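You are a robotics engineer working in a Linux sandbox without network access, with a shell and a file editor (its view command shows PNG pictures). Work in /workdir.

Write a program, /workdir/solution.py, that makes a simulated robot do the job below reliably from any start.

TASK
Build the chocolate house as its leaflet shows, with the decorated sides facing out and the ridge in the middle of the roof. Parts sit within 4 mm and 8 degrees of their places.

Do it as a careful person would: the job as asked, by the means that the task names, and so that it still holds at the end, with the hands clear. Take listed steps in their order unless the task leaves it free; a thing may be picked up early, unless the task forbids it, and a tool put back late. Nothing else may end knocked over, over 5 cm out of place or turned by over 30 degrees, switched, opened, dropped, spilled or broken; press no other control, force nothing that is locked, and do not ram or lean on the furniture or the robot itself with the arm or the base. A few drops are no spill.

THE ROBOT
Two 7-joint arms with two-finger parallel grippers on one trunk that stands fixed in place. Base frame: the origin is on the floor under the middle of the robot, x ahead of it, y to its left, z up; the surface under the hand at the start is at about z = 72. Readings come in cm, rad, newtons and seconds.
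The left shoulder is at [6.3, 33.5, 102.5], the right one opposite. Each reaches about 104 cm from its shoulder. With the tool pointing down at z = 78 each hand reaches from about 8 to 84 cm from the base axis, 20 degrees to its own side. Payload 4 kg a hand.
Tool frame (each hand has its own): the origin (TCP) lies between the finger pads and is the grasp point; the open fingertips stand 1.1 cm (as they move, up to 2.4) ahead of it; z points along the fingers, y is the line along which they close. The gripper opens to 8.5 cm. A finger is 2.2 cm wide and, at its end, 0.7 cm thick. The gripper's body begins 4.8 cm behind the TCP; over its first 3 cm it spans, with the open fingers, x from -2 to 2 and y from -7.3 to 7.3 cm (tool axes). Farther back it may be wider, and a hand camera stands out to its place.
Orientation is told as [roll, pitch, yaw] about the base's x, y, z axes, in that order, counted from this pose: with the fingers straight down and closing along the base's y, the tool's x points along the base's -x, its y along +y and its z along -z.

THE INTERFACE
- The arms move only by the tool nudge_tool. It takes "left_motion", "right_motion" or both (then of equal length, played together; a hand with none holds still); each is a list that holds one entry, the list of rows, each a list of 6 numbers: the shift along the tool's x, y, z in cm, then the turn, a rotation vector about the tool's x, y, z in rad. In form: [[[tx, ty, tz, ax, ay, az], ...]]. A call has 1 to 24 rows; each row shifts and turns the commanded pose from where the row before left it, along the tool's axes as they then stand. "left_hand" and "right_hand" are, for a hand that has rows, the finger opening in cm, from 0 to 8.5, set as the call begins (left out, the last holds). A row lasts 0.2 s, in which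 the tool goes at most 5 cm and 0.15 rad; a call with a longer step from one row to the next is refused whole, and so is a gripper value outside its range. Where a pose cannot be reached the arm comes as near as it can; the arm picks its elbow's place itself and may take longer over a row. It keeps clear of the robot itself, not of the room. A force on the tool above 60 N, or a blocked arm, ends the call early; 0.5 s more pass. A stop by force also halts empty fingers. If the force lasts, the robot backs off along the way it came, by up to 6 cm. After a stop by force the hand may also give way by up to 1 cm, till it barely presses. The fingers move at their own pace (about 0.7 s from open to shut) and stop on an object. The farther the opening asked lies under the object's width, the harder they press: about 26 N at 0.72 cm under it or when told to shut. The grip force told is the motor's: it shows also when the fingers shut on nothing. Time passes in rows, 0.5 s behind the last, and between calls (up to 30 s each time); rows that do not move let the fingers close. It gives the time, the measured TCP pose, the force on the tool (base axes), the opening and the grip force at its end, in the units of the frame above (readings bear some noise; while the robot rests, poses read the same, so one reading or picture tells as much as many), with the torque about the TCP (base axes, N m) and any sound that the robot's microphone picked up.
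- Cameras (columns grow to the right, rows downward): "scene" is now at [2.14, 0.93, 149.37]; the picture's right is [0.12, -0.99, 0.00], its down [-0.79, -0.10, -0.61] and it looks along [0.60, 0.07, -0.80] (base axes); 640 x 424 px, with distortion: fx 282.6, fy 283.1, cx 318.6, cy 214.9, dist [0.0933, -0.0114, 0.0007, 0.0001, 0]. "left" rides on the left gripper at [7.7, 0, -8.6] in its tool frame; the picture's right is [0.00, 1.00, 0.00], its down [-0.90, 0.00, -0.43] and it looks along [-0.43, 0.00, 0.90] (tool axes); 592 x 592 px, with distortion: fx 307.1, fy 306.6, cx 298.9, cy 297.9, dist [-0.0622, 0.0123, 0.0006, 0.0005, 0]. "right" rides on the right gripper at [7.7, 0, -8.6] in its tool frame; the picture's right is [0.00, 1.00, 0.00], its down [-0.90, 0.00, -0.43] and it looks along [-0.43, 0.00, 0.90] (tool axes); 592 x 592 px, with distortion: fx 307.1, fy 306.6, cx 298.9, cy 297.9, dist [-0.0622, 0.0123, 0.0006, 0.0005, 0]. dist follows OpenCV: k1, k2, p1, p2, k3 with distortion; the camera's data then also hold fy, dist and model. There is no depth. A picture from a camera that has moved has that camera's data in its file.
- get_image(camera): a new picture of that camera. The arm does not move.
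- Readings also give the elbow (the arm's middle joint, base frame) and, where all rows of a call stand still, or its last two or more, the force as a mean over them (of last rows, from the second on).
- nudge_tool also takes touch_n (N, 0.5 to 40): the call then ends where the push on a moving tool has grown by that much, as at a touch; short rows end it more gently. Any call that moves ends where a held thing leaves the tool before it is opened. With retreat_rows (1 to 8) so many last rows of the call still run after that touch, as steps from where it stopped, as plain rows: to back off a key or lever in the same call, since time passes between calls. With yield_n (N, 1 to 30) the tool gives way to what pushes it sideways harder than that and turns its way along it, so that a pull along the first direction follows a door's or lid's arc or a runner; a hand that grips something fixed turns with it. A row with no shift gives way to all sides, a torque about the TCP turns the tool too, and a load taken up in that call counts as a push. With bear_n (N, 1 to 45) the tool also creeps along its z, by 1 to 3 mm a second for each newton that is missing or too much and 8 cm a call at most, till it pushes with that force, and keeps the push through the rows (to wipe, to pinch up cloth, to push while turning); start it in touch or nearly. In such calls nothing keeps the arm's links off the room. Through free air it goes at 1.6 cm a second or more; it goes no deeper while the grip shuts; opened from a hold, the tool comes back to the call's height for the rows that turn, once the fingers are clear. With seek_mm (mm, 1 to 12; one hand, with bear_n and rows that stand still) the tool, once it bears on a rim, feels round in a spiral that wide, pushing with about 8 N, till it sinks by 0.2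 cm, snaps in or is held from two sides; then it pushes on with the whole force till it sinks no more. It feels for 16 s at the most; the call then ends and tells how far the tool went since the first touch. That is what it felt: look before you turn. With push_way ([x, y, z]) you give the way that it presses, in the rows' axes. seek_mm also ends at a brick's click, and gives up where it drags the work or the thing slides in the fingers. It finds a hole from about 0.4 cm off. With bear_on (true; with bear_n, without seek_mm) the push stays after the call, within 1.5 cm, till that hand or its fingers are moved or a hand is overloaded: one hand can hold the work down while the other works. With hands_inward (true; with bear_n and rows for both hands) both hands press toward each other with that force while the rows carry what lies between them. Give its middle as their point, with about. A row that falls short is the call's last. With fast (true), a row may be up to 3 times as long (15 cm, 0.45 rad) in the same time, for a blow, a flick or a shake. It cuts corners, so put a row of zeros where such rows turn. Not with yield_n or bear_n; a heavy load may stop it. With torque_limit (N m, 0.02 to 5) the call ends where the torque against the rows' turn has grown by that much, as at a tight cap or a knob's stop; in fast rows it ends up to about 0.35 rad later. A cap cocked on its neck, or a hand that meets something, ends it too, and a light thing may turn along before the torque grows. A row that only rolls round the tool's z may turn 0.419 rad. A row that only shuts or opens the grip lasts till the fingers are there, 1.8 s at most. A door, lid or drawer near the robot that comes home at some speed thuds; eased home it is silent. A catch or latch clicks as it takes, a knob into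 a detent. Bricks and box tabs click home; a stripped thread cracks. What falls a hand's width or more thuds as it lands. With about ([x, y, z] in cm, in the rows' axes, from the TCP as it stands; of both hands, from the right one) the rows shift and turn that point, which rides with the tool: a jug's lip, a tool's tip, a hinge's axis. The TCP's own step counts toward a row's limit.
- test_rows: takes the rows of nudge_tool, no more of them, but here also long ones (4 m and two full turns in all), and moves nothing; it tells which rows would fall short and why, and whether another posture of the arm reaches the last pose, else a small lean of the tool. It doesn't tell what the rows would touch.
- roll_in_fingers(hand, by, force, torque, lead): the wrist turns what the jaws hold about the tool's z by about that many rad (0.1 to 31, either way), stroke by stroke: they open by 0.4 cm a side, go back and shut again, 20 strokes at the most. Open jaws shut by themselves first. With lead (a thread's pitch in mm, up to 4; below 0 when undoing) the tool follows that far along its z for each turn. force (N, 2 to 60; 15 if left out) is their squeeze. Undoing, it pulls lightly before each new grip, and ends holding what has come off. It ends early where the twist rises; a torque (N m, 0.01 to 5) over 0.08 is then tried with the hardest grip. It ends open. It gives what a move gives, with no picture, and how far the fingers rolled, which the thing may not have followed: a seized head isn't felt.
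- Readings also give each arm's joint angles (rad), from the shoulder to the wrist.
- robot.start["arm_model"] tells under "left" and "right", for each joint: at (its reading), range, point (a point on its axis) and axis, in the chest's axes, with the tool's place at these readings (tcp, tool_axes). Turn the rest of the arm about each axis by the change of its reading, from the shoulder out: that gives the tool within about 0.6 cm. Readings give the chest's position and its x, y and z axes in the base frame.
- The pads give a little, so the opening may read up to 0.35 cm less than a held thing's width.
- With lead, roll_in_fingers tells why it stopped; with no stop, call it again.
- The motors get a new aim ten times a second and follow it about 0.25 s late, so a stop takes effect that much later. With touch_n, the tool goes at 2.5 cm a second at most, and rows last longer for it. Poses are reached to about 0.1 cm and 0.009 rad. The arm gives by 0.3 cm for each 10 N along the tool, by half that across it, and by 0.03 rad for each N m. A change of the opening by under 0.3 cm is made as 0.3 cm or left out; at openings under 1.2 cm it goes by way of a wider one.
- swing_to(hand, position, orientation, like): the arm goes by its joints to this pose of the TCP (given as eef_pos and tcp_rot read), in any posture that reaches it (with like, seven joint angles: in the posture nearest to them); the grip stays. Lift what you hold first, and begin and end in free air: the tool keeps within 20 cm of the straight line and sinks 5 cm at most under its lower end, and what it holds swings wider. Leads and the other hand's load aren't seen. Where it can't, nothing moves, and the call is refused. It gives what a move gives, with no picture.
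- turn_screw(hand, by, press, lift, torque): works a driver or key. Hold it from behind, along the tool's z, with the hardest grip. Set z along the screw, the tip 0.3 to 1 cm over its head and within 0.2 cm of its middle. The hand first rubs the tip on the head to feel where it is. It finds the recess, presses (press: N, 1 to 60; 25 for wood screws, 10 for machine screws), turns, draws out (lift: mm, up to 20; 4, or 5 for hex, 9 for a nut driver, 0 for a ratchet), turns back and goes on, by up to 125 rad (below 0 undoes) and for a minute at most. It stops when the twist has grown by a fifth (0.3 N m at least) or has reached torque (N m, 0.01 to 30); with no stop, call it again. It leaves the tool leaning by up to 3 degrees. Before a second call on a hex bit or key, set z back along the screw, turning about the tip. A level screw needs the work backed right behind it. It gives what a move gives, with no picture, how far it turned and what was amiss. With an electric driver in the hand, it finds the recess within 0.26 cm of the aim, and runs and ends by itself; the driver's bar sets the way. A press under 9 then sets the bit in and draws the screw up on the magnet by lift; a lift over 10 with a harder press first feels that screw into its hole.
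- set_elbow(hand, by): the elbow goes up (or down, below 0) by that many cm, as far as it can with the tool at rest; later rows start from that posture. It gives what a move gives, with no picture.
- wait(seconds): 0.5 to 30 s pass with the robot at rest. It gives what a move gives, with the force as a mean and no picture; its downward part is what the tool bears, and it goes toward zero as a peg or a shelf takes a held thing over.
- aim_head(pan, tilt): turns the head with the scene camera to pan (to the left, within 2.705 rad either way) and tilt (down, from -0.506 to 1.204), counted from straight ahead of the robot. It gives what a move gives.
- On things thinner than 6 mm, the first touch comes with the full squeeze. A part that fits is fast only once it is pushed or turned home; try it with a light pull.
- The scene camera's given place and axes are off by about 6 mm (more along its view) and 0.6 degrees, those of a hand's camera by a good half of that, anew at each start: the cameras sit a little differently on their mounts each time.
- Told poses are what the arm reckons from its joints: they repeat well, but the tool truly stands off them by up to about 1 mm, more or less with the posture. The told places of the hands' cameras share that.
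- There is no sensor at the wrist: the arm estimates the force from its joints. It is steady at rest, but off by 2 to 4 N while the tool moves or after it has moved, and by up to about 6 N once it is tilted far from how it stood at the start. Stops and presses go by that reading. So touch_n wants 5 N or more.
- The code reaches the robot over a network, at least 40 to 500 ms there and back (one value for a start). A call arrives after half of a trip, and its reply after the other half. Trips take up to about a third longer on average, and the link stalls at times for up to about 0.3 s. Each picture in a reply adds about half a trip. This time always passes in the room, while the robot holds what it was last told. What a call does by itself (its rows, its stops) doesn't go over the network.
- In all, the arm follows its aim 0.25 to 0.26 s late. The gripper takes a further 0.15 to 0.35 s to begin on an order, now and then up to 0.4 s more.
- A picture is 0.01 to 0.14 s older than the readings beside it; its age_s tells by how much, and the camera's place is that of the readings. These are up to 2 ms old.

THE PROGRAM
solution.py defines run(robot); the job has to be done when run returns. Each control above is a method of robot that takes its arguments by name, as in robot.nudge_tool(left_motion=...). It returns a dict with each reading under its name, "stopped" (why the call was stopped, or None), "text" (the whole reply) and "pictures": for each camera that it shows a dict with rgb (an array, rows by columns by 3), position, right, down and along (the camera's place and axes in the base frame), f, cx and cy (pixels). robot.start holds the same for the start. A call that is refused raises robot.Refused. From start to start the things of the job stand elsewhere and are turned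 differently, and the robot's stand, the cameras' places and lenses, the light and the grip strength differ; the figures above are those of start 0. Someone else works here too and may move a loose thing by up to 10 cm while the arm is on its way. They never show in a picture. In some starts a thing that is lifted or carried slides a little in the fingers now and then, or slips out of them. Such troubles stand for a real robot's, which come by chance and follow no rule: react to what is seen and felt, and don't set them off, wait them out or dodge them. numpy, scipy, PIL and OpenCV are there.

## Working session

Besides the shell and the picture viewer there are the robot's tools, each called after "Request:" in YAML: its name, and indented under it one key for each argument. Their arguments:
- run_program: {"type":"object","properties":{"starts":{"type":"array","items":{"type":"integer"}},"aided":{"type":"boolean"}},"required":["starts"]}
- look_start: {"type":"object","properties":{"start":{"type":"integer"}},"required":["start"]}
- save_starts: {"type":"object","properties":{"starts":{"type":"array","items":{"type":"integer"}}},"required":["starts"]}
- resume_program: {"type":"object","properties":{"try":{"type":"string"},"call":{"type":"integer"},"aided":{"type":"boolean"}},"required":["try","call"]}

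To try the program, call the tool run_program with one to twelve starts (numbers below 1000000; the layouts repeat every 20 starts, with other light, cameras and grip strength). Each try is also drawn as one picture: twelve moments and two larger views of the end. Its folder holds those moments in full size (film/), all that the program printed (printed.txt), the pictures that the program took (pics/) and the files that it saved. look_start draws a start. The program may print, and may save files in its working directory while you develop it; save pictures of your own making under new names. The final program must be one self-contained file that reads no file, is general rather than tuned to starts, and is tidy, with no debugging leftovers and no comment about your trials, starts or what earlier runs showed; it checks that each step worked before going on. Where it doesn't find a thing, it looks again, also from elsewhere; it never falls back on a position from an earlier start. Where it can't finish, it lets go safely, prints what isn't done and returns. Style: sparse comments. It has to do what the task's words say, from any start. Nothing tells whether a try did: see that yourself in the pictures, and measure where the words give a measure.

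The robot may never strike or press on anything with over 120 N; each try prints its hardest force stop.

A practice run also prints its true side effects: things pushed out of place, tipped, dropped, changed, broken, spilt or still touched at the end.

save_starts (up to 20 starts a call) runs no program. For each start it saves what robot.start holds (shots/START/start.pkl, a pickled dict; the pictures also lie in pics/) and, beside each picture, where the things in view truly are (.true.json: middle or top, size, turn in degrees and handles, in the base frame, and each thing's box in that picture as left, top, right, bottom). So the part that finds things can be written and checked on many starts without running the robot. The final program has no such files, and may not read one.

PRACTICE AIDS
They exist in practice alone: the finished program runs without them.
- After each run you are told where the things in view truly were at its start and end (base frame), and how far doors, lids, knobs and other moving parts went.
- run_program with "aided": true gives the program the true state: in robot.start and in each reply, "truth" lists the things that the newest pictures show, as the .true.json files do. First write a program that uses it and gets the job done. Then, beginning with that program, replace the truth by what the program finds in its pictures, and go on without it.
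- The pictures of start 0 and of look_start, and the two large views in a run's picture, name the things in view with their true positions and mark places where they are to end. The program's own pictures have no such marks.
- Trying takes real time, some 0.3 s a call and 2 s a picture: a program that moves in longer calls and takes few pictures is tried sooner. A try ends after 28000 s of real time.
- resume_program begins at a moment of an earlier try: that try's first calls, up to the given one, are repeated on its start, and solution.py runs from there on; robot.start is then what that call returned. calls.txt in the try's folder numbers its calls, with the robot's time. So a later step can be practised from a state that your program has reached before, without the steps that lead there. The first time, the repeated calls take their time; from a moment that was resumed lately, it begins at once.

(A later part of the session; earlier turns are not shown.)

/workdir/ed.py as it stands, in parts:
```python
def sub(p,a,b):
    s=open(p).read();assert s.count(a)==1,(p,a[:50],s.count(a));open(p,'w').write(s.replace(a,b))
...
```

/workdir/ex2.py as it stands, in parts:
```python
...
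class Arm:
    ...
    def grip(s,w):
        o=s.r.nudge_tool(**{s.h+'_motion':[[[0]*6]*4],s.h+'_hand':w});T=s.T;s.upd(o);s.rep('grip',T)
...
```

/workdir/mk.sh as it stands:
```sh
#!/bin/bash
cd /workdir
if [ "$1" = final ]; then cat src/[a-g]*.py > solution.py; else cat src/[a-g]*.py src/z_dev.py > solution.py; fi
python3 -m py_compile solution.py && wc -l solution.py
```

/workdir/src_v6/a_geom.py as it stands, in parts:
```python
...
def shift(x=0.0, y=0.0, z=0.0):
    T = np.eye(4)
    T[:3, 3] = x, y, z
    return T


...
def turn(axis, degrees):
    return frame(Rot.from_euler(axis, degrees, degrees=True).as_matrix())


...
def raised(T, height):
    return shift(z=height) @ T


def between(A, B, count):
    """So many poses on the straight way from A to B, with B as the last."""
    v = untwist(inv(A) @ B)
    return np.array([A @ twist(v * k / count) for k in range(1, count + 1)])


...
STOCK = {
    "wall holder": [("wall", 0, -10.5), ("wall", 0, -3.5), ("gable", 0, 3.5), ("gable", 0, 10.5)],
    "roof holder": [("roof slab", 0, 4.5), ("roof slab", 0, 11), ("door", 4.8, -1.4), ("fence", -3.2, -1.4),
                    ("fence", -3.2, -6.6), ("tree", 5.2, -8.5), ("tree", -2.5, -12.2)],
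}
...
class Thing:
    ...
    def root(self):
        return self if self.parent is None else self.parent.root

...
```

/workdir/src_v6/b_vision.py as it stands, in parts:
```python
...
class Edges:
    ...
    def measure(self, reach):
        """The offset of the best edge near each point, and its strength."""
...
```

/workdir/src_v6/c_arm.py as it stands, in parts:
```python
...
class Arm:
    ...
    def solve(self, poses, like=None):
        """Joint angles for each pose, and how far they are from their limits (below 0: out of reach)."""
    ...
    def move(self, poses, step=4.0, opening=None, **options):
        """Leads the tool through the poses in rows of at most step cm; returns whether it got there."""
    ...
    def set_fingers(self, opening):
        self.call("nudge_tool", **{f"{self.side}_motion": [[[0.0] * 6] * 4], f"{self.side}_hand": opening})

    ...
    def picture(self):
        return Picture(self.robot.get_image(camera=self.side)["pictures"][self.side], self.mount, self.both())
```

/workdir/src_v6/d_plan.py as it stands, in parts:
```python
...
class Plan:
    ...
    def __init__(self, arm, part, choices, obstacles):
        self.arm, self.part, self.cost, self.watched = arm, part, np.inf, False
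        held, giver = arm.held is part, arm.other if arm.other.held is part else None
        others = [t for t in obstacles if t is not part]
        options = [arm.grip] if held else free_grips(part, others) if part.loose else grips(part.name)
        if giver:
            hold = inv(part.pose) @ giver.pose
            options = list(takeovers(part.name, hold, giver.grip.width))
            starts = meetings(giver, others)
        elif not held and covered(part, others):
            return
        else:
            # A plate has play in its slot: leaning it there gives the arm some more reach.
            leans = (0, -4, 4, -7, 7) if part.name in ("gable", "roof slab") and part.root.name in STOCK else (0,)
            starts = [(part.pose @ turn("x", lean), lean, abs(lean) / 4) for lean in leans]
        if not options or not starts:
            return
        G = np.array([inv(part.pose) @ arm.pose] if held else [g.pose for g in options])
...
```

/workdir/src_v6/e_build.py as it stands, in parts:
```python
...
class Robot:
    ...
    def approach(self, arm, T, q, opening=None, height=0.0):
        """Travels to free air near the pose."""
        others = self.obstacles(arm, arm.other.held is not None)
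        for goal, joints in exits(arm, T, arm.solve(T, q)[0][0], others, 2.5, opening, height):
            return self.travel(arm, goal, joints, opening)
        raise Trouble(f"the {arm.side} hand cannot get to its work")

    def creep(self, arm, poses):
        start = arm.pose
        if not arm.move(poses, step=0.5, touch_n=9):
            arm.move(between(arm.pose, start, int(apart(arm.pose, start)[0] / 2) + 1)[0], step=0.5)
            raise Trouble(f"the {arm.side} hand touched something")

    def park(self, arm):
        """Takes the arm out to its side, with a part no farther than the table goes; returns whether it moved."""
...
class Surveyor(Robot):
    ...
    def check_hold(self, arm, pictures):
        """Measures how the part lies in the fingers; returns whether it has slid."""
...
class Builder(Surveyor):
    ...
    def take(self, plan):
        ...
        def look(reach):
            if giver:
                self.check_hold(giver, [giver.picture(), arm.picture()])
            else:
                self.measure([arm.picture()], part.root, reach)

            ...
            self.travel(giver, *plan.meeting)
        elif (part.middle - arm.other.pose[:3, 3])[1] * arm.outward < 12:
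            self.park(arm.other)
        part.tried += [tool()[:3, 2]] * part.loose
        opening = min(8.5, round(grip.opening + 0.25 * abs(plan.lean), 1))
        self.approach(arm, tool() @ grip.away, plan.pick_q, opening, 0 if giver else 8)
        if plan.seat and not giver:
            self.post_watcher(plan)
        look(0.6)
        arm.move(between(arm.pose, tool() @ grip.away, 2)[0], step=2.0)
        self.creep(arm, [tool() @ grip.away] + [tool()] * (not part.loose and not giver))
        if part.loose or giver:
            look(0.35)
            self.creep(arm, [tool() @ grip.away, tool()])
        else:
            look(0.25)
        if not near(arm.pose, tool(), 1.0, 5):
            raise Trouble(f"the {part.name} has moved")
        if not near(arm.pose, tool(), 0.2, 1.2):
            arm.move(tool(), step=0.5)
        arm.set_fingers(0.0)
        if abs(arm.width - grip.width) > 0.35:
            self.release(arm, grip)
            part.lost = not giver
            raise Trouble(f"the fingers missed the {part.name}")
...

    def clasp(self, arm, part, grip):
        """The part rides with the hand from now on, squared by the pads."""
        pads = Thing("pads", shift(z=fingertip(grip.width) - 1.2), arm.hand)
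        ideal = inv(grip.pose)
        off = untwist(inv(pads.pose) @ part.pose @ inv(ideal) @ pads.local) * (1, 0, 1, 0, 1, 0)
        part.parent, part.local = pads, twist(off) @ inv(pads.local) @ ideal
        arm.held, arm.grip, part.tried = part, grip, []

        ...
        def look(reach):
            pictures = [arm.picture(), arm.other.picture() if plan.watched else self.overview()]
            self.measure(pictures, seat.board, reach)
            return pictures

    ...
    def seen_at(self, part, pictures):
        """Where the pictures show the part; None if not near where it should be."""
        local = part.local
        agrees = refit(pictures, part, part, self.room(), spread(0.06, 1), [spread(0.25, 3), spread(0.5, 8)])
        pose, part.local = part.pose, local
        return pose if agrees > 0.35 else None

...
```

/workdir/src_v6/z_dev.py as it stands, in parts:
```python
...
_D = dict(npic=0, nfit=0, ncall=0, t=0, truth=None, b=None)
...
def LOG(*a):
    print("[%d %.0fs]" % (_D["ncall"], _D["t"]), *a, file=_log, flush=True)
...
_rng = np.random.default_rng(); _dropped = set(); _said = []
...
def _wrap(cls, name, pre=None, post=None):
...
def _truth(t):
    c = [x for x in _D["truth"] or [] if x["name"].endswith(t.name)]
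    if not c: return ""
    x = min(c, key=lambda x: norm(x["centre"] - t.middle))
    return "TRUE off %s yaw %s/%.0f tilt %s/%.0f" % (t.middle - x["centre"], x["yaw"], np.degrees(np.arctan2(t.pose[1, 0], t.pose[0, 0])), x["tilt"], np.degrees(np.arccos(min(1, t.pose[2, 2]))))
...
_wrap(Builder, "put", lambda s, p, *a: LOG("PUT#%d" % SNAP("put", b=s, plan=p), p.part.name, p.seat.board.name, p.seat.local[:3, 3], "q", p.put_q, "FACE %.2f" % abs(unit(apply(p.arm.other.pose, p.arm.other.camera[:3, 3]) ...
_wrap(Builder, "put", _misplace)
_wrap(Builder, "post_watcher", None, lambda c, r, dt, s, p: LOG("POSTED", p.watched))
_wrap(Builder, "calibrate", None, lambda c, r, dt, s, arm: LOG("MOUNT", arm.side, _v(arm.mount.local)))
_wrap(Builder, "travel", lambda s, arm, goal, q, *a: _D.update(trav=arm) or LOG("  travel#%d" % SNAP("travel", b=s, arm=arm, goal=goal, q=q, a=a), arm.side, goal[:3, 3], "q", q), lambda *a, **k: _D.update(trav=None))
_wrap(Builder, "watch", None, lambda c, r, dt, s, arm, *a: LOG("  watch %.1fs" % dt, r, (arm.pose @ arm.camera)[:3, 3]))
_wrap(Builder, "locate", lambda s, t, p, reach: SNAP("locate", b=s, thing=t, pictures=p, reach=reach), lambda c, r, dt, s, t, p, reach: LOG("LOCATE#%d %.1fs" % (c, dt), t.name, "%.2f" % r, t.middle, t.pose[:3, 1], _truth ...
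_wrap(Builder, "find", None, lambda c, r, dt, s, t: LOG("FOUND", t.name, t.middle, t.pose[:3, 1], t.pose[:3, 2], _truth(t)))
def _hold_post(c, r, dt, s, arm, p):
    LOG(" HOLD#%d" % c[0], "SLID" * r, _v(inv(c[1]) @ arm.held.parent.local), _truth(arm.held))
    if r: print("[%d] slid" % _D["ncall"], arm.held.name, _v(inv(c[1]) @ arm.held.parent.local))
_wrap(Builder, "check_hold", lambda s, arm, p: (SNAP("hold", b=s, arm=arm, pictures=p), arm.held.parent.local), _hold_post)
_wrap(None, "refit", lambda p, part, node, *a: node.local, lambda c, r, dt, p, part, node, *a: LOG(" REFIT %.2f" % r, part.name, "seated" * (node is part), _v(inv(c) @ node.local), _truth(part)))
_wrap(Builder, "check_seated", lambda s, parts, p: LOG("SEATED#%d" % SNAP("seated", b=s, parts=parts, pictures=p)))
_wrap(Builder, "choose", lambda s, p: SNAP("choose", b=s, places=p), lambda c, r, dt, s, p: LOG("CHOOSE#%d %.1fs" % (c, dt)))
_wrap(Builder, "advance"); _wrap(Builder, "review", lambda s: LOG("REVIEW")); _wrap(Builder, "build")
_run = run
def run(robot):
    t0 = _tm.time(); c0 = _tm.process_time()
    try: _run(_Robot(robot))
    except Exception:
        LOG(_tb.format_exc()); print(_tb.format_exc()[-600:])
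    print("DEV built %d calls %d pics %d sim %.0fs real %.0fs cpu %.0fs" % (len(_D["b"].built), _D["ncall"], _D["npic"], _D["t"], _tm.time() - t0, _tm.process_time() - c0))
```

```bash
cd /workdir && cat > e1.py <<'E'
from ed import *
sub(e,'''            if giver:
                self.check_hold(giver, [giver.picture(), arm.picture()])
            else:
                self.measure([arm.picture()], part.root, reach)
''','''            pictures = [giver.picture(), arm.picture()] if giver else [arm.picture()]
            if giver:
                self.check_hold(giver, pictures)
            else:
                self.measure(pictures, part.root, reach)
            return pictures

        def close_in(poses):
            try:
                self.creep(arm, poses)
            except Trouble:
                part.lost |= not giver
                raise
''')
sub(e,'''        look(0.6)
        arm.move(between(arm.pose, tool() @ grip.away, 2)[0], step=2.0)
        self.creep(arm, [tool() @ grip.away] + [tool()] * (not part.loose and not giver))
        if part.loose or giver:
            look(0.35)
            self.creep(arm, [tool() @ grip.away, tool()])
        else:
            look(0.25)
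''','''        aside = self.leaning(part, grip, look(0.6))
        if aside:
            arm.set_fingers(min(8.5, round(opening + 2.2 * aside, 1)))
        arm.move(between(arm.pose, tool() @ grip.away, 2)[0], step=2.0)
        close_in([tool() @ grip.away] + [tool()] * (not part.loose and not giver))
        if part.loose or giver:
            look(0.35)
            close_in([tool() @ grip.away, tool()])
        elif not aside:
            look(0.25)
''')
sub(e,'''    def clasp(self, arm, part, grip):''','''    def leaning(self, part, grip, pictures):
        """How far a part in a holder leans toward a finger, if that matters. Closing fingers set it upright."""
        seen = self.seen_at(part, pictures) if part.root.name in STOCK else None
        aside = 0.0 if seen is None else abs((inv(part.pose @ grip.pose) @ seen @ grip.pose)[1, 3])
        return float(aside) if aside > 0.3 else 0.0

    def clasp(self, arm, part, grip):''')
sub(z,'''_wrap(Builder, "put", _misplace)''','''_wrap(Builder, "put", _misplace)
TILT = 0.7
def _tilt(s, p):
    part, arm, g = p.part, p.arm, p.grip
    if part.root.name not in STOCK or g.width > 1 or getattr(part, "_t", 0): return
    part._t = 1
    if _rng.random() > TILT: return
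    a = _rng.choice([-1, 1]) * 8.0
    tool = lambda l: part.pose @ shift(z=-.4) @ turn("x", l) @ shift(z=.4) @ g.pose
    if min(arm.solve(tool(l), p.pick_q)[1][0] for l in (0, a)) < .03: return
    s.park(arm.other); s.approach(arm, tool(0) @ g.away, p.pick_q, g.opening, 8); s.measure([arm.picture()], part.root, .6)
    arm.move(tool(0) @ g.away, step=2.0); s.creep(arm, [tool(0)]); arm.set_fingers(0.0); arm.move(tool(a), step=.3); arm.set_fingers(3.0); arm.move(raised(arm.pose, 5), step=.6)
    print("TILT", part.name, a, end="; "); LOG("TILT", part.name, a)
    if _rng.random() < .2: _D["blind"] = 1; print("BLIND", end="; ")
_wrap(Builder, "take", _tilt)
_l0 = Builder.leaning
Builder.leaning = lambda s, *a: 0.0 if _D.pop("blind", 0) else _l0(s, *a)
def _lean_post(c, r, dt, s, part, *a):
    LOG("LEANING %.2f" % r, part.name, _truth(part))
    if r: print("[%d] leans %s %.2f" % (_D["ncall"], part.name, r), end="; ")
_wrap(Builder, "leaning", None, _lean_post)''')
E
python3 e1.py && sed -i 's/^TILT = 0.7/TILT = 0/' src/z_dev.py && ./mk.sh && ./fk.sh 14 16 && sed -i 's/^TILT = 0$/TILT = 0.7/' src/z_dev.py && ./mk.sh; grep -c "touched" runs/01[48]*/log.txt | grep -v ":0"
```

```text
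2010 solution.py
14 .86 .77 .63 .50 .79 .96 .62 .73 .78 .24 .21 .39  F1 DEV built 12 calls 364 pics 134 sim 0s real 47s cpu 47s
16 .88 .78 .61 .74 .79 .90 .64 .43 .30 .03 .69 .86  F2 DEV built 12 calls 361 pics 134 sim 0s real 61s cpu 61s
2010 solution.py
```

Request:
run_program:
  starts: [312,315,302,309]
  aided: true

```text
start 312: the program ran to its end; ended at 92 s after 35 calls; force stops 0; side effects: none; picture: runs/021_start312/film.png
truly, at the start (base frame, cm): chocolate house base middle [60.2, 3.8, 72.8], turned -103.0 degrees; chocolate gable middle [65.1, -18.4, 78.0], turned -77.0 degrees; chocolate gable middle [58.2, -20.0, 78.0], turned -77.0 degrees; chocolate wall middle [51.4, -21.6, 75.6], turned -77.0 degrees; chocolate wall middle [44.6, -23.2, 75.6], turned -77.0 degrees; chocolate door middle [53.1, 23.6, 75.3], turned -83.0 degrees; chocolate tree middle [46.1, 22.2, 76.4], turned -83.0 degrees; chocolate tree middle [41.4, 29.4, 76.4], turned -83.0 degrees; chocolate fence middle [52.1, 31.5, 74.7], turned -83.0 degrees; chocolate fence middle [46.9, 30.8, 74.7], turned -83.0 degrees; chocolate roof slab middle [65.0, 29.9, 76.2], turned -83.0 degrees; chocolate roof slab middle [58.6, 29.1, 76.2], turned -83.0 degrees; chocolate ridge middle [43.7, 4.3, 74.2], turned 7.0 degrees; wall holder middle [54.8, -20.8, 72.8], turned -77.0 degrees; roof holder middle [53.9, 28.5, 72.8], turned -83.0 degrees
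truly, at the end (base frame, cm): chocolate house base middle [60.2, 3.8, 72.8], turned -103.0 degrees; chocolate gable middle [65.1, -18.4, 78.0], turned -77.0 degrees; chocolate gable middle [58.2, -20.0, 78.0], turned -77.0 degrees; chocolate wall middle [51.4, -21.6, 75.6], turned -77.0 degrees; chocolate wall middle [44.6, -23.2, 75.6], turned -77.0 degrees; chocolate door middle [53.1, 23.6, 75.3], turned -83.0 degrees; chocolate tree middle [46.1, 22.2, 76.4], turned -83.0 degrees; chocolate tree middle [41.4, 29.4, 76.4], turned -83.0 degrees; chocolate fence middle [52.1, 31.5, 74.7], turned -83.0 degrees; chocolate fence middle [46.9, 30.8, 74.7], turned -83.0 degrees; chocolate roof slab middle [65.0, 29.9, 76.2], turned -83.0 degrees; chocolate roof slab middle [58.6, 29.1, 76.2], turned -83.0 degrees; chocolate ridge middle [43.7, 4.3, 74.2], turned 7.0 degrees; wide stock bag middle [52.0, 61.0, 76.0], turned 86.0 degrees; roof holder middle [53.9, 28.5, 72.8], turned -83.0 degrees
pre else None
        ~~~^^^^^^^^^
  File "solution.py", line 2002, in <lambda>
    _wrap(Builder, "choose", lambda s, p: SNAP("choose", b=s, places=p), lambda c, r, dt, s, p: LOG("CHOOSE#%d %.1fs" % (c, dt)))
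                                          ~~~~^^^^^^^^^^^^^^^^^^^^^^^^^
  File "solution.py", line 1883, in SNAP
    _pk.dump((_D["nfit"], tag, _plain(dict(k, call=_D["ncall"]), {})), _snaps); _snaps.flush()
    ~~~~~~~~^^^^^^^^^^^^^^^^^^^^^^^^^^^^^^^^^^^^^^^^^^^^^^^^^^^^^^^^^^^^^^^^^^
_pickle.PicklingError: Can't pickle <class '<run_path>.Colours'>: import of module '<run_path>' failed

DEV built 0 calls 35 pics 12 sim 92s real 77s cpu 21s

start 315: the program ran to its end; ended at 93 s after 35 calls; force stops 0; side effects: none; picture: runs/021_start315/film.png
truly, at the start (base frame, cm): chocolate house base middle [62.5, -4.3, 72.8], turned 5.0 degrees; chocolate gable middle [80.4, -29.0, 78.0], turned -89.0 degrees; chocolate gable middle [73.4, -29.1, 78.0], turned -89.0 degrees; chocolate wall middle [66.4, -29.2, 75.6], turned -89.0 degrees; chocolate wall middle [59.4, -29.3, 75.6], turned -89.0 degrees; chocolate door middle [59.9, 14.9, 75.3], turned -80.0 degrees; chocolate tree middle [53.0, 13.3, 76.4], turned -80.0 degrees; chocolate tree middle [47.9, 20.2, 76.4], turned -80.0 degrees; chocolate fence middle [58.5, 22.8, 74.7], turned -80.0 degrees; chocolate fence middle [53.3, 21.9, 74.7], turned -80.0 degrees; chocolate roof slab middle [71.5, 21.9, 76.2], turned -80.0 degrees; chocolate roof slab middle [65.1, 20.8, 76.2], turned -80.0 degrees; chocolate ridge middle [44.0, -20.2, 74.2], turned -178.0 degrees; roof holder middle [60.4, 19.9, 72.8], turned -80.0 degrees; wall holder middle [69.9, -29.2, 72.8], turned -89.0 degrees
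truly, at the end (base frame, cm): chocolate house base middle [62.5, -4.3, 72.8], turned 5.0 degrees; chocolate gable middle [80.4, -29.0, 78.0], turned -89.0 degrees; chocolate gable middle [73.4, -29.1, 78.0], turned -89.0 degrees; chocolate wall middle [66.4, -29.2, 75.6], turned -89.0 degrees; chocolate wall middle [59.4, -29.3, 75.6], turned -89.0 degrees; chocolate door middle [59.9, 14.9, 75.3], turned -80.0 degrees; chocolate tree middle [53.0, 13.3, 76.4], turned -80.0 degrees; chocolate tree middle [47.9, 20.2, 76.4], turned -80.0 degrees; chocolate fence middle [58.5, 22.8, 74.7], turned -80.0 degrees; chocolate fence middle [53.3, 21.9, 74.7], turned -80.0 degrees; chocolate roof slab middle [71.5, 21.9, 76.2], turned -80.0 degrees; chocolate roof slab middle [65.1, 20.8, 76.2], turned -80.0 degrees; chocolate ridge middle [44.0, -20.2, 74.2], turned -178.0 degrees; wide stock bag middle [57.0, 51.0, 76.0], turned 86.0 degrees; tub lid middle [52.0, 75.5, 77.4], turned 127.0 degrees; green tea sachet middle [55.5, 66.9, 72.3], turned 111.0 degrees
pre else None
        ~~~^^^^^^^^^
  File "solution.py", line 2002, in <lambda>
    _wrap(Builder, "choose", lambda s, p: SNAP("choose", b=s, places=p), lambda c, r, dt, s, p: LOG("CHOOSE#%d %.1fs" % (c, dt)))
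                                          ~~~~^^^^^^^^^^^^^^^^^^^^^^^^^
  File "solution.py", line 1883, in SNAP
    _pk.dump((_D["nfit"], tag, _plain(dict(k, call=_D["ncall"]), {})), _snaps); _snaps.flush()
    ~~~~~~~~^^^^^^^^^^^^^^^^^^^^^^^^^^^^^^^^^^^^^^^^^^^^^^^^^^^^^^^^^^^^^^^^^^
_pickle.PicklingError: Can't pickle <class '<run_path>.Colours'>: import of module '<run_path>' failed

DEV built 0 calls 35 pics 12 sim 93s real 78s cpu 21s

start 302: the program ran to its end; ended at 75 s after 33 calls; force stops 0; side effects: none; picture: runs/021_start302/film.png
truly, at the start (base frame, cm): chocolate house base middle [49.0, 3.6, 72.8], turned 108.0 degrees; chocolate gable middle [58.7, -22.2, 78.0], turned -92.0 degrees; chocolate gable middle [51.7, -22.0, 78.0], turned -92.0 degrees; chocolate wall middle [44.7, -21.8, 75.6], turned -92.0 degrees; chocolate wall middle [37.7, -21.6, 75.6], turned -92.0 degrees; chocolate door middle [43.6, 24.1, 75.3], turned -92.0 degrees; chocolate tree middle [36.5, 23.9, 76.4], turned -92.0 degrees; chocolate tree middle [33.1, 31.8, 76.4], turned -92.0 degrees; chocolate fence middle [43.9, 32.1, 74.7], turned -92.0 degrees; chocolate fence middle [38.7, 32.3, 74.7], turned -92.0 degrees; chocolate roof slab middle [56.4, 28.5, 76.2], turned -92.0 degrees; chocolate roof slab middle [49.9, 28.7, 76.2], turned -92.0 degrees; chocolate ridge middle [30.8, -14.6, 74.2], turned 176.0 degrees; chocolate house leaflet middle [74.4, 30.3, 85.3], turned -92.0 degrees; roof holder middle [45.2, 28.9, 72.8], turned -92.0 degrees; wall holder middle [48.2, -21.9, 72.8], turned -92.0 degrees
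truly, at the end (base frame, cm): chocolate house base middle [49.0, 3.6, 72.8], turned 108.0 degrees; chocolate gable middle [58.7, -22.2, 78.0], turned -92.0 degrees; chocolate gable middle [51.7, -22.0, 78.0], turned -92.0 degrees; chocolate wall middle [44.7, -21.8, 75.6], turned -92.0 degrees; chocolate wall middle [37.7, -21.6, 75.6], turned -92.0 degrees; chocolate door middle [43.6, 24.1, 75.3], turned -92.0 degrees; chocolate tree middle [36.5, 23.9, 76.4], turned -92.0 degrees; chocolate tree middle [33.1, 31.8, 76.4], turned -92.0 degrees; chocolate fence middle [43.9, 32.1, 74.7], turned -92.0 degrees; chocolate fence middle [38.7, 32.3, 74.7], turned -92.0 degrees; chocolate roof slab middle [56.4, 28.5, 76.2], turned -92.0 degrees; chocolate roof slab middle [49.9, 28.7, 76.2], turned -92.0 degrees; chocolate ridge middle [30.8, -14.6, 74.2], turned 176.0 degrees; wide stock bag middle [42.0, 61.0, 76.0], turned 86.0 degrees; roof holder middle [45.2, 28.9, 72.8], turned -92.0 degrees; wall holder middle [48.2, -21.9, 72.8], turned -92.0 degrees
pre else None
        ~~~^^^^^^^^^
  File "solution.py", line 2002, in <lambda>
    _wrap(Builder, "choose", lambda s, p: SNAP("choose", b=s, places=p), lambda c, r, dt, s, p: LOG("CHOOSE#%d %.1fs" % (c, dt)))
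                                          ~~~~^^^^^^^^^^^^^^^^^^^^^^^^^
  File "solution.py", line 1883, in SNAP
    _pk.dump((_D["nfit"], tag, _plain(dict(k, call=_D["ncall"]), {})), _snaps); _snaps.flush()
    ~~~~~~~~^^^^^^^^^^^^^^^^^^^^^^^^^^^^^^^^^^^^^^^^^^^^^^^^^^^^^^^^^^^^^^^^^^
_pickle.PicklingError: Can't pickle <class '<run_path>.Colours'>: import of module '<run_path>' failed

DEV built 0 calls 33 pics 12 sim 74s real 68s cpu 20s

start 309: the program ran to its end; ended at 75 s after 33 calls; force stops 0; side effects: none; picture: runs/021_start309/film.png
truly, at the start (base frame, cm): chocolate house base middle [46.1, 6.9, 72.8], turned 86.0 degrees; chocolate gable middle [52.3, -14.2, 78.0], turned -62.0 degrees; chocolate gable middle [46.1, -17.5, 78.0], turned -62.0 degrees; chocolate wall middle [39.9, -20.8, 75.6], turned -62.0 degrees; chocolate wall middle [33.7, -24.1, 75.6], turned -62.0 degrees; chocolate door middle [40.6, 27.6, 75.3], turned -85.0 degrees; chocolate tree middle [33.6, 26.6, 76.4], turned -85.0 degrees; chocolate tree middle [29.2, 33.9, 76.4], turned -85.0 degrees; chocolate fence middle [39.9, 35.6, 74.7], turned -85.0 degrees; chocolate fence middle [34.7, 35.1, 74.7], turned -85.0 degrees; chocolate roof slab middle [52.8, 33.6, 76.2], turned -85.0 degrees; chocolate roof slab middle [46.3, 33.0, 76.2], turned -85.0 degrees; chocolate ridge middle [27.8, 6.4, 74.2], turned -31.0 degrees; chocolate house leaflet middle [71.7, 30.0, 85.3], turned -83.0 degrees; roof holder middle [41.6, 32.5, 72.8], turned -85.0 degrees; wall holder middle [43.0, -19.1, 72.8], turned -62.0 degrees
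truly, at the end (base frame, cm): chocolate house base middle [46.1, 6.9, 72.8], turned 86.0 degrees; chocolate gable middle [52.3, -14.2, 78.0], turned -62.0 degrees; chocolate gable middle [46.1, -17.5, 78.0], turned -62.0 degrees; chocolate wall middle [39.9, -20.8, 75.6], turned -62.0 degrees; chocolate wall middle [33.7, -24.1, 75.6], turned -62.0 degrees; chocolate door middle [40.6, 27.6, 75.3], turned -85.0 degrees; chocolate tree middle [33.6, 26.6, 76.4], turned -85.0 degrees; chocolate tree middle [29.2, 33.9, 76.4], turned -85.0 degrees; chocolate fence middle [39.9, 35.6, 74.7], turned -85.0 degrees; chocolate fence middle [34.7, 35.1, 74.7], turned -85.0 degrees; chocolate roof slab middle [52.8, 33.6, 76.2], turned -85.0 degrees; chocolate roof slab middle [46.3, 33.0, 76.2], turned -85.0 degrees; chocolate ridge middle [27.8, 6.4, 74.2], turned -31.0 degrees; wide stock bag middle [37.0, 66.0, 76.0], turned 86.0 degrees; roof holder middle [41.6, 32.5, 72.8], turned -85.0 degrees; wall holder middle [43.0, -19.1, 72.8], turned -62.0 degrees
pre else None
        ~~~^^^^^^^^^
  File "solution.py", line 2002, in <lambda>
    _wrap(Builder, "choose", lambda s, p: SNAP("choose", b=s, places=p), lambda c, r, dt, s, p: LOG("CHOOSE#%d %.1fs" % (c, dt)))
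                                          ~~~~^^^^^^^^^^^^^^^^^^^^^^^^^
  File "solution.py", line 1883, in SNAP
    _pk.dump((_D["nfit"], tag, _plain(dict(k, call=_D["ncall"]), {})), _snaps); _snaps.flush()
    ~~~~~~~~^^^^^^^^^^^^^^^^^^^^^^^^^^^^^^^^^^^^^^^^^^^^^^^^^^^^^^^^^^^^^^^^^^
_pickle.PicklingError: Can't pickle <class '<run_path>.Colours'>: import of module '<run_path>' failed

DEV built 0 calls 33 pics 12 sim 75s real 69s cpu 20s
```

```bash
cd /workdir && ./mk.sh final; for r in runs/021*; do echo $r; grep -E "TILT|LEANING|TROUBLE" $r/log.txt | grep -v -E "fence|tree|door" | sed -E 's/TRUE off.*tilt/tilt/' | cut -c1-90 | tr '\n' ';'; echo; done
```

```text
1854 solution.py
runs/021_start302

runs/021_start309

runs/021_start312

runs/021_start315
```

```bash
cd /workdir && cat src/z_dev.py && cat mk.sh && wc -l solution.py src/*.py
```

```text
# ---- DEV
import pickle as _pk, time as _tm, traceback as _tb, io as _io
np.set_printoptions(precision=2, suppress=True, linewidth=200)
_D = dict(npic=0, nfit=0, ncall=0, t=0, truth=None, b=None)
_log = open("log.txt", "w")
def LOG(*a):
    print("[%d %.0fs]" % (_D["ncall"], _D["t"]), *a, file=_log, flush=True)
_CL = ("Shape", "Thing", "Picture", "Arm", "Builder", "Grip", "Seat", "Plan")
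def _plain(o, memo):
    if id(o) in memo: return memo[id(o)]
    if isinstance(o, Shape):
        for n, s in SHAPES.items():
            if s is o: return ("@shape", n)
        if hasattr(o, "key"): return ("@gripper", o.key)
    if isinstance(o, _Robot): return None
    if type(o).__name__ in _CL:
        r = memo[id(o)] = {"@": type(o).__name__}
        for k, v in o.__dict__.items():
            r[k] = ("@rgb", o.idx) if k == "rgb" else None if k.startswith("_") else _plain(v, memo)
        return r
    if isinstance(o, dict): return {"@dict": [(_plain(k, memo), _plain(v, memo)) for k, v in o.items()]}
    if isinstance(o, set): return {"@set": [_plain(v, memo) for v in o]}
    if isinstance(o, (list, tuple)): return [_plain(v, memo) for v in o]
    return None if callable(o) else o
_snaps = open("snaps.pkl", "wb")
def SNAP(tag, **k):
    _D["nfit"] += 1
    _pk.dump((_D["nfit"], tag, _plain(dict(k, call=_D["ncall"]), {})), _snaps); _snaps.flush()
    return _D["nfit"]
_g0 = gripper
def gripper(o):
    s = _g0(o); s.key = o; return s
_pi = Picture.__init__
def _pinit(self, data, *a):
    _pi(self, data, *a); self.idx = _D["npic"]
Picture.__init__ = _pinit
_rng = np.random.default_rng(); _dropped = set(); _said = []
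NDROP = 0
_w = np.array([.7, .7, 1, 1, 1.5, 1.3, 1.3, 1, 1.2, 1.2, 1, 1]); DROP_AT = set(_rng.choice(12, NDROP, False, _w / _w.sum()))
MODES = ["hover", "hover", "early"]; MISPLACE = [0.9] * int(NDROP and _rng.random() < .4)
def _maybe_drop(s, n, k):
    b = _D["b"]; arm = next((a for a in b.arms if a.held and a.side + "_motion" in k), None) if n == "nudge_tool" else None
    if not arm or len(b.built) not in DROP_AT: return None
    key = arm.side + "_motion"; rows = k[key][0]; mode = _D.setdefault(("mode", len(b.built)), _rng.choice(MODES))
    if mode == "travel" and (not _D.get("trav") or len(rows) < 6 or "touch_n" in k): return None
    if mode == "hover" and (k.get("touch_n") != 9 or len(rows) < 4): return None
    if mode == "early" and len(rows) < 3: return None
    DROP_AT.discard(len(b.built)); i = int(_rng.integers(1, len(rows)))
    s.r.nudge_tool(**{key: [rows[:i]]}); s.r.nudge_tool(**{key: [rows[i:i + 1 + 2 * (mode == "travel")]], arm.side + "_hand": min(8.5, arm.width + 1.4)})
    if mode != "travel":
        s.r.nudge_tool(**{key: [[list(arm.pose[2, :3] * 1.5) + [0, 0, 0]] * 3]}); _D["ncall"] += 1
    o = s.r.nudge_tool(**{key: [[[0] * 6] * 4], arm.side + "_hand": 0}); _D["ncall"] += 2
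    o["stopped"] = "DEV DROP"; _D["forced"] = 1; print("[%d] DROP" % _D["ncall"], mode, arm.held.name, end="; ")
    return o
def _misplace(s, p):
    if p.part.name == "ridge" and MISPLACE: p.seat.local = p.seat.local @ shift(y=MISPLACE.pop()); print("MISPLACE", end="; ")
class _Robot:
    def __init__(s, r): s.r = r; s.start = r.start; s.Refused = r.Refused
    def __getattr__(s, n):
        def f(**k):
            try: o = _maybe_drop(s, n, k) or getattr(s.r, n)(**k)
            except s.Refused as e:
                LOG("  REFUSED", n, e); raise
            _D["ncall"] += 1; _D["t"] = o.get("time", _D["t"])
            if n == "get_image":
                _D["npic"] += 1
                if "truth" in o: _D["truth"] = o["truth"]; SNAP("truth", idx=_D["npic"], truth=repr(o["truth"]))
            else:
                for arm in _D["b"].arms:
                    h = arm.side
                    if h + "_motion" in k or k.get("hand") == h:
                        e = ""
                        if h + "_motion" in k:
                            T = arm.pose
                            for r in k[h + "_motion"][0]: T = T @ twist(r)
                            R = Rot.from_euler("xyz", o[h + "_tcp_rot"]).as_matrix() @ DOWN
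                            e = "d %s err %s %.1f" % (T[:3, 3] - arm.pose[:3, 3], o[h + "_eef_pos"] - T[:3, 3], apart(T, frame(R))[1])
                        snd = [l for l in o.get("text", "").split("\n") if "sound" in l or "heard" in l]
                        LOG("   ", n[:5], h[0], len(k[h + "_motion"][0]) if h + "_motion" in k else "", np.array(o[h + "_eef_pos"]), e, "q", np.array(o[h + "_joint angles"]), "w", o[h + "_width"], "F", o[h + "_ft_force"], (o["stopped"] or "")[:110], *snd)
            return o
        return f
def _say(a, b):
    if _said[-1:] == [b]: print('.', end='')
    elif 'slipped' in b and _D.pop('forced', 0): pass
    else: print(a, b)
    _said.append(b)
def _wrap(cls, name, pre=None, post=None):
    f = getattr(cls, name) if cls else globals().get(name)
    def g(*a, **k):
        c = pre(*a, **k) if pre else None
        t = _tm.time()
        try: r = f(*a, **k)
        except (Trouble, Stuck) as e:
            if not getattr(e, "seen", 0): e.seen = 1; LOG("TROUBLE in", name, e); _say("[%d] %s:" % (_D["ncall"], name), str(e))
            raise
        if post: post(c, r, _tm.time() - t, *a, **k)
        return r
    setattr(cls, name, g) if cls else globals().__setitem__(name, g)
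def _v(T):
    v = untwist(T); return "%s %s" % (v[:3], np.degrees(v[3:]).round(1))
def _truth(t):
    c = [x for x in _D["truth"] or [] if x["name"].endswith(t.name)]
    if not c: return ""
    x = min(c, key=lambda x: norm(x["centre"] - t.middle))
    return "TRUE off %s yaw %s/%.0f tilt %s/%.0f" % (t.middle - x["centre"], x["yaw"], np.degrees(np.arctan2(t.pose[1, 0], t.pose[0, 0])), x["tilt"], np.degrees(np.arccos(min(1, t.pose[2, 2]))))
def _fit_pre(pictures, things, scene, free, search=None, reaches=(5, 3, 2, 2)):
    return SNAP("fit", pictures=pictures, things=things, scene=scene, free=free, search=search, reaches=reaches), {n: n.local for n in free}
def _fit_post(c, r, dt, pictures, things, scene, free, *a, **k):
    LOG(" fit#%d" % c[0], [p.idx for p in pictures], "%.2f" % share(r), " ".join("%s %d/%d" % (t.name[-5:], *r[t]) for t in things if r[t][1])[:80], "|", "; ".join(n.name[-6:] + " " + _v(inv(c[1][n]) @ n.local) for n in free))
_wrap(None, "fit", _fit_pre, _fit_post)
_wrap(Builder, "__init__", lambda s, r: _D.update(b=s))
_wrap(Builder, "take", lambda s, p, *a: LOG("TAKE#%d" % SNAP("take", b=s, plan=p), p.part.name, p.arm.side, "cost %.1f" % p.cost, "lean", p.lean, "meet" * bool(p.meeting), "at", p.part.pose[:3, 3], "grip", p.grip.pose[:3, 3], p.grip.pose[:3, 2], p.grip.pose[:3, 1], "q", p.pick_q, "->", p.put_q))
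_wrap(Builder, "put", lambda s, p, *a: LOG("PUT#%d" % SNAP("put", b=s, plan=p), p.part.name, p.seat.board.name, p.seat.local[:3, 3], "q", p.put_q, "FACE %.2f" % abs(unit(apply(p.arm.other.pose, p.arm.other.camera[:3, 3]) - p.seat.hover[:3, 3]) @ (p.seat.hover @ inv(p.arm.load[1]))[:3, 1])), lambda c, r, dt, s, p: LOG("DONE", p.part.name, _truth(p.part)))
_wrap(Builder, "put", _misplace)
TILT = 0.7
def _tilt(s, p):
    part, arm, g = p.part, p.arm, p.grip
    if part.root.name not in STOCK or g.width > 1 or getattr(part, "_t", 0): return
    part._t = 1
    if _rng.random() > TILT: return
    a = _rng.choice([-1, 1]) * 8.0
    tool = lambda l: part.pose @ shift(z=-.4) @ turn("x", l) @ shift(z=.4) @ g.pose
    if min(arm.solve(tool(l), p.pick_q)[1][0] for l in (0, a)) < .03: return
    s.park(arm.other); s.approach(arm, tool(0) @ g.away, p.pick_q, g.opening, 8); s.measure([arm.picture()], part.root, .6)
    arm.move(tool(0) @ g.away, step=2.0); s.creep(arm, [tool(0)]); arm.set_fingers(0.0); arm.move(tool(a), step=.3); arm.set_fingers(3.0); arm.move(raised(arm.pose, 5), step=.6)
    print("TILT", part.name, a, end="; "); LOG("TILT", part.name, a)
    if _rng.random() < .2: _D["blind"] = 1; print("BLIND", end="; ")
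_wrap(Builder, "take", _tilt)
_l0 = Builder.leaning
Builder.leaning = lambda s, *a: 0.0 if _D.pop("blind", 0) else _l0(s, *a)
def _lean_post(c, r, dt, s, part, *a):
    LOG("LEANING %.2f" % r, part.name, _truth(part))
    if r: print("[%d] leans %s %.2f" % (_D["ncall"], part.name, r), end="; ")
_wrap(Builder, "leaning", None, _lean_post)
_wrap(Builder, "post_watcher", None, lambda c, r, dt, s, p: LOG("POSTED", p.watched))
_wrap(Builder, "calibrate", None, lambda c, r, dt, s, arm: LOG("MOUNT", arm.side, _v(arm.mount.local)))
_wrap(Builder, "travel", lambda s, arm, goal, q, *a: _D.update(trav=arm) or LOG("  travel#%d" % SNAP("travel", b=s, arm=arm, goal=goal, q=q, a=a), arm.side, goal[:3, 3], "q", q), lambda *a, **k: _D.update(trav=None))
_wrap(Builder, "watch", None, lambda c, r, dt, s, arm, *a: LOG("  watch %.1fs" % dt, r, (arm.pose @ arm.camera)[:3, 3]))
_wrap(Builder, "locate", lambda s, t, p, reach: SNAP("locate", b=s, thing=t, pictures=p, reach=reach), lambda c, r, dt, s, t, p, reach: LOG("LOCATE#%d %.1fs" % (c, dt), t.name, "%.2f" % r, t.middle, t.pose[:3, 1], _truth(t)))
_wrap(Builder, "find", None, lambda c, r, dt, s, t: LOG("FOUND", t.name, t.middle, t.pose[:3, 1], t.pose[:3, 2], _truth(t)))
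def _hold_post(c, r, dt, s, arm, p):
    LOG(" HOLD#%d" % c[0], "SLID" * r, _v(inv(c[1]) @ arm.held.parent.local), _truth(arm.held))
    if r: print("[%d] slid" % _D["ncall"], arm.held.name, _v(inv(c[1]) @ arm.held.parent.local))
_wrap(Builder, "check_hold", lambda s, arm, p: (SNAP("hold", b=s, arm=arm, pictures=p), arm.held.parent.local), _hold_post)
_wrap(None, "refit", lambda p, part, node, *a: node.local, lambda c, r, dt, p, part, node, *a: LOG(" REFIT %.2f" % r, part.name, "seated" * (node is part), _v(inv(c) @ node.local), _truth(part)))
_wrap(Builder, "check_seated", lambda s, parts, p: LOG("SEATED#%d" % SNAP("seated", b=s, parts=parts, pictures=p)))
_wrap(Builder, "choose", lambda s, p: SNAP("choose", b=s, places=p), lambda c, r, dt, s, p: LOG("CHOOSE#%d %.1fs" % (c, dt)))
_wrap(Builder, "advance"); _wrap(Builder, "review", lambda s: LOG("REVIEW")); _wrap(Builder, "build")
_run = run
def run(robot):
    t0 = _tm.time(); c0 = _tm.process_time()
    try: _run(_Robot(robot))
    except Exception:
        LOG(_tb.format_exc()); print(_tb.format_exc()[-600:])
    print("DEV built %d calls %d pics %d sim %.0fs real %.0fs cpu %.0fs" % (len(_D["b"].built), _D["ncall"], _D["npic"], _D["t"], _tm.time() - t0, _tm.process_time() - c0))
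#!/bin/bash
cd /workdir
if [ "$1" = final ]; then cat src/[a-g]*.py > solution.py; else cat src/[a-g]*.py src/z_dev.py > solution.py; fi
python3 -m py_compile solution.py && wc -l solution.py
  1854 solution.py
   376 src/a_geom.py
   366 src/b_vision.py
   137 src/c_arm.py
   346 src/d_plan.py
   629 src/e_build.py
   156 src/z_dev.py
  3864 total
```

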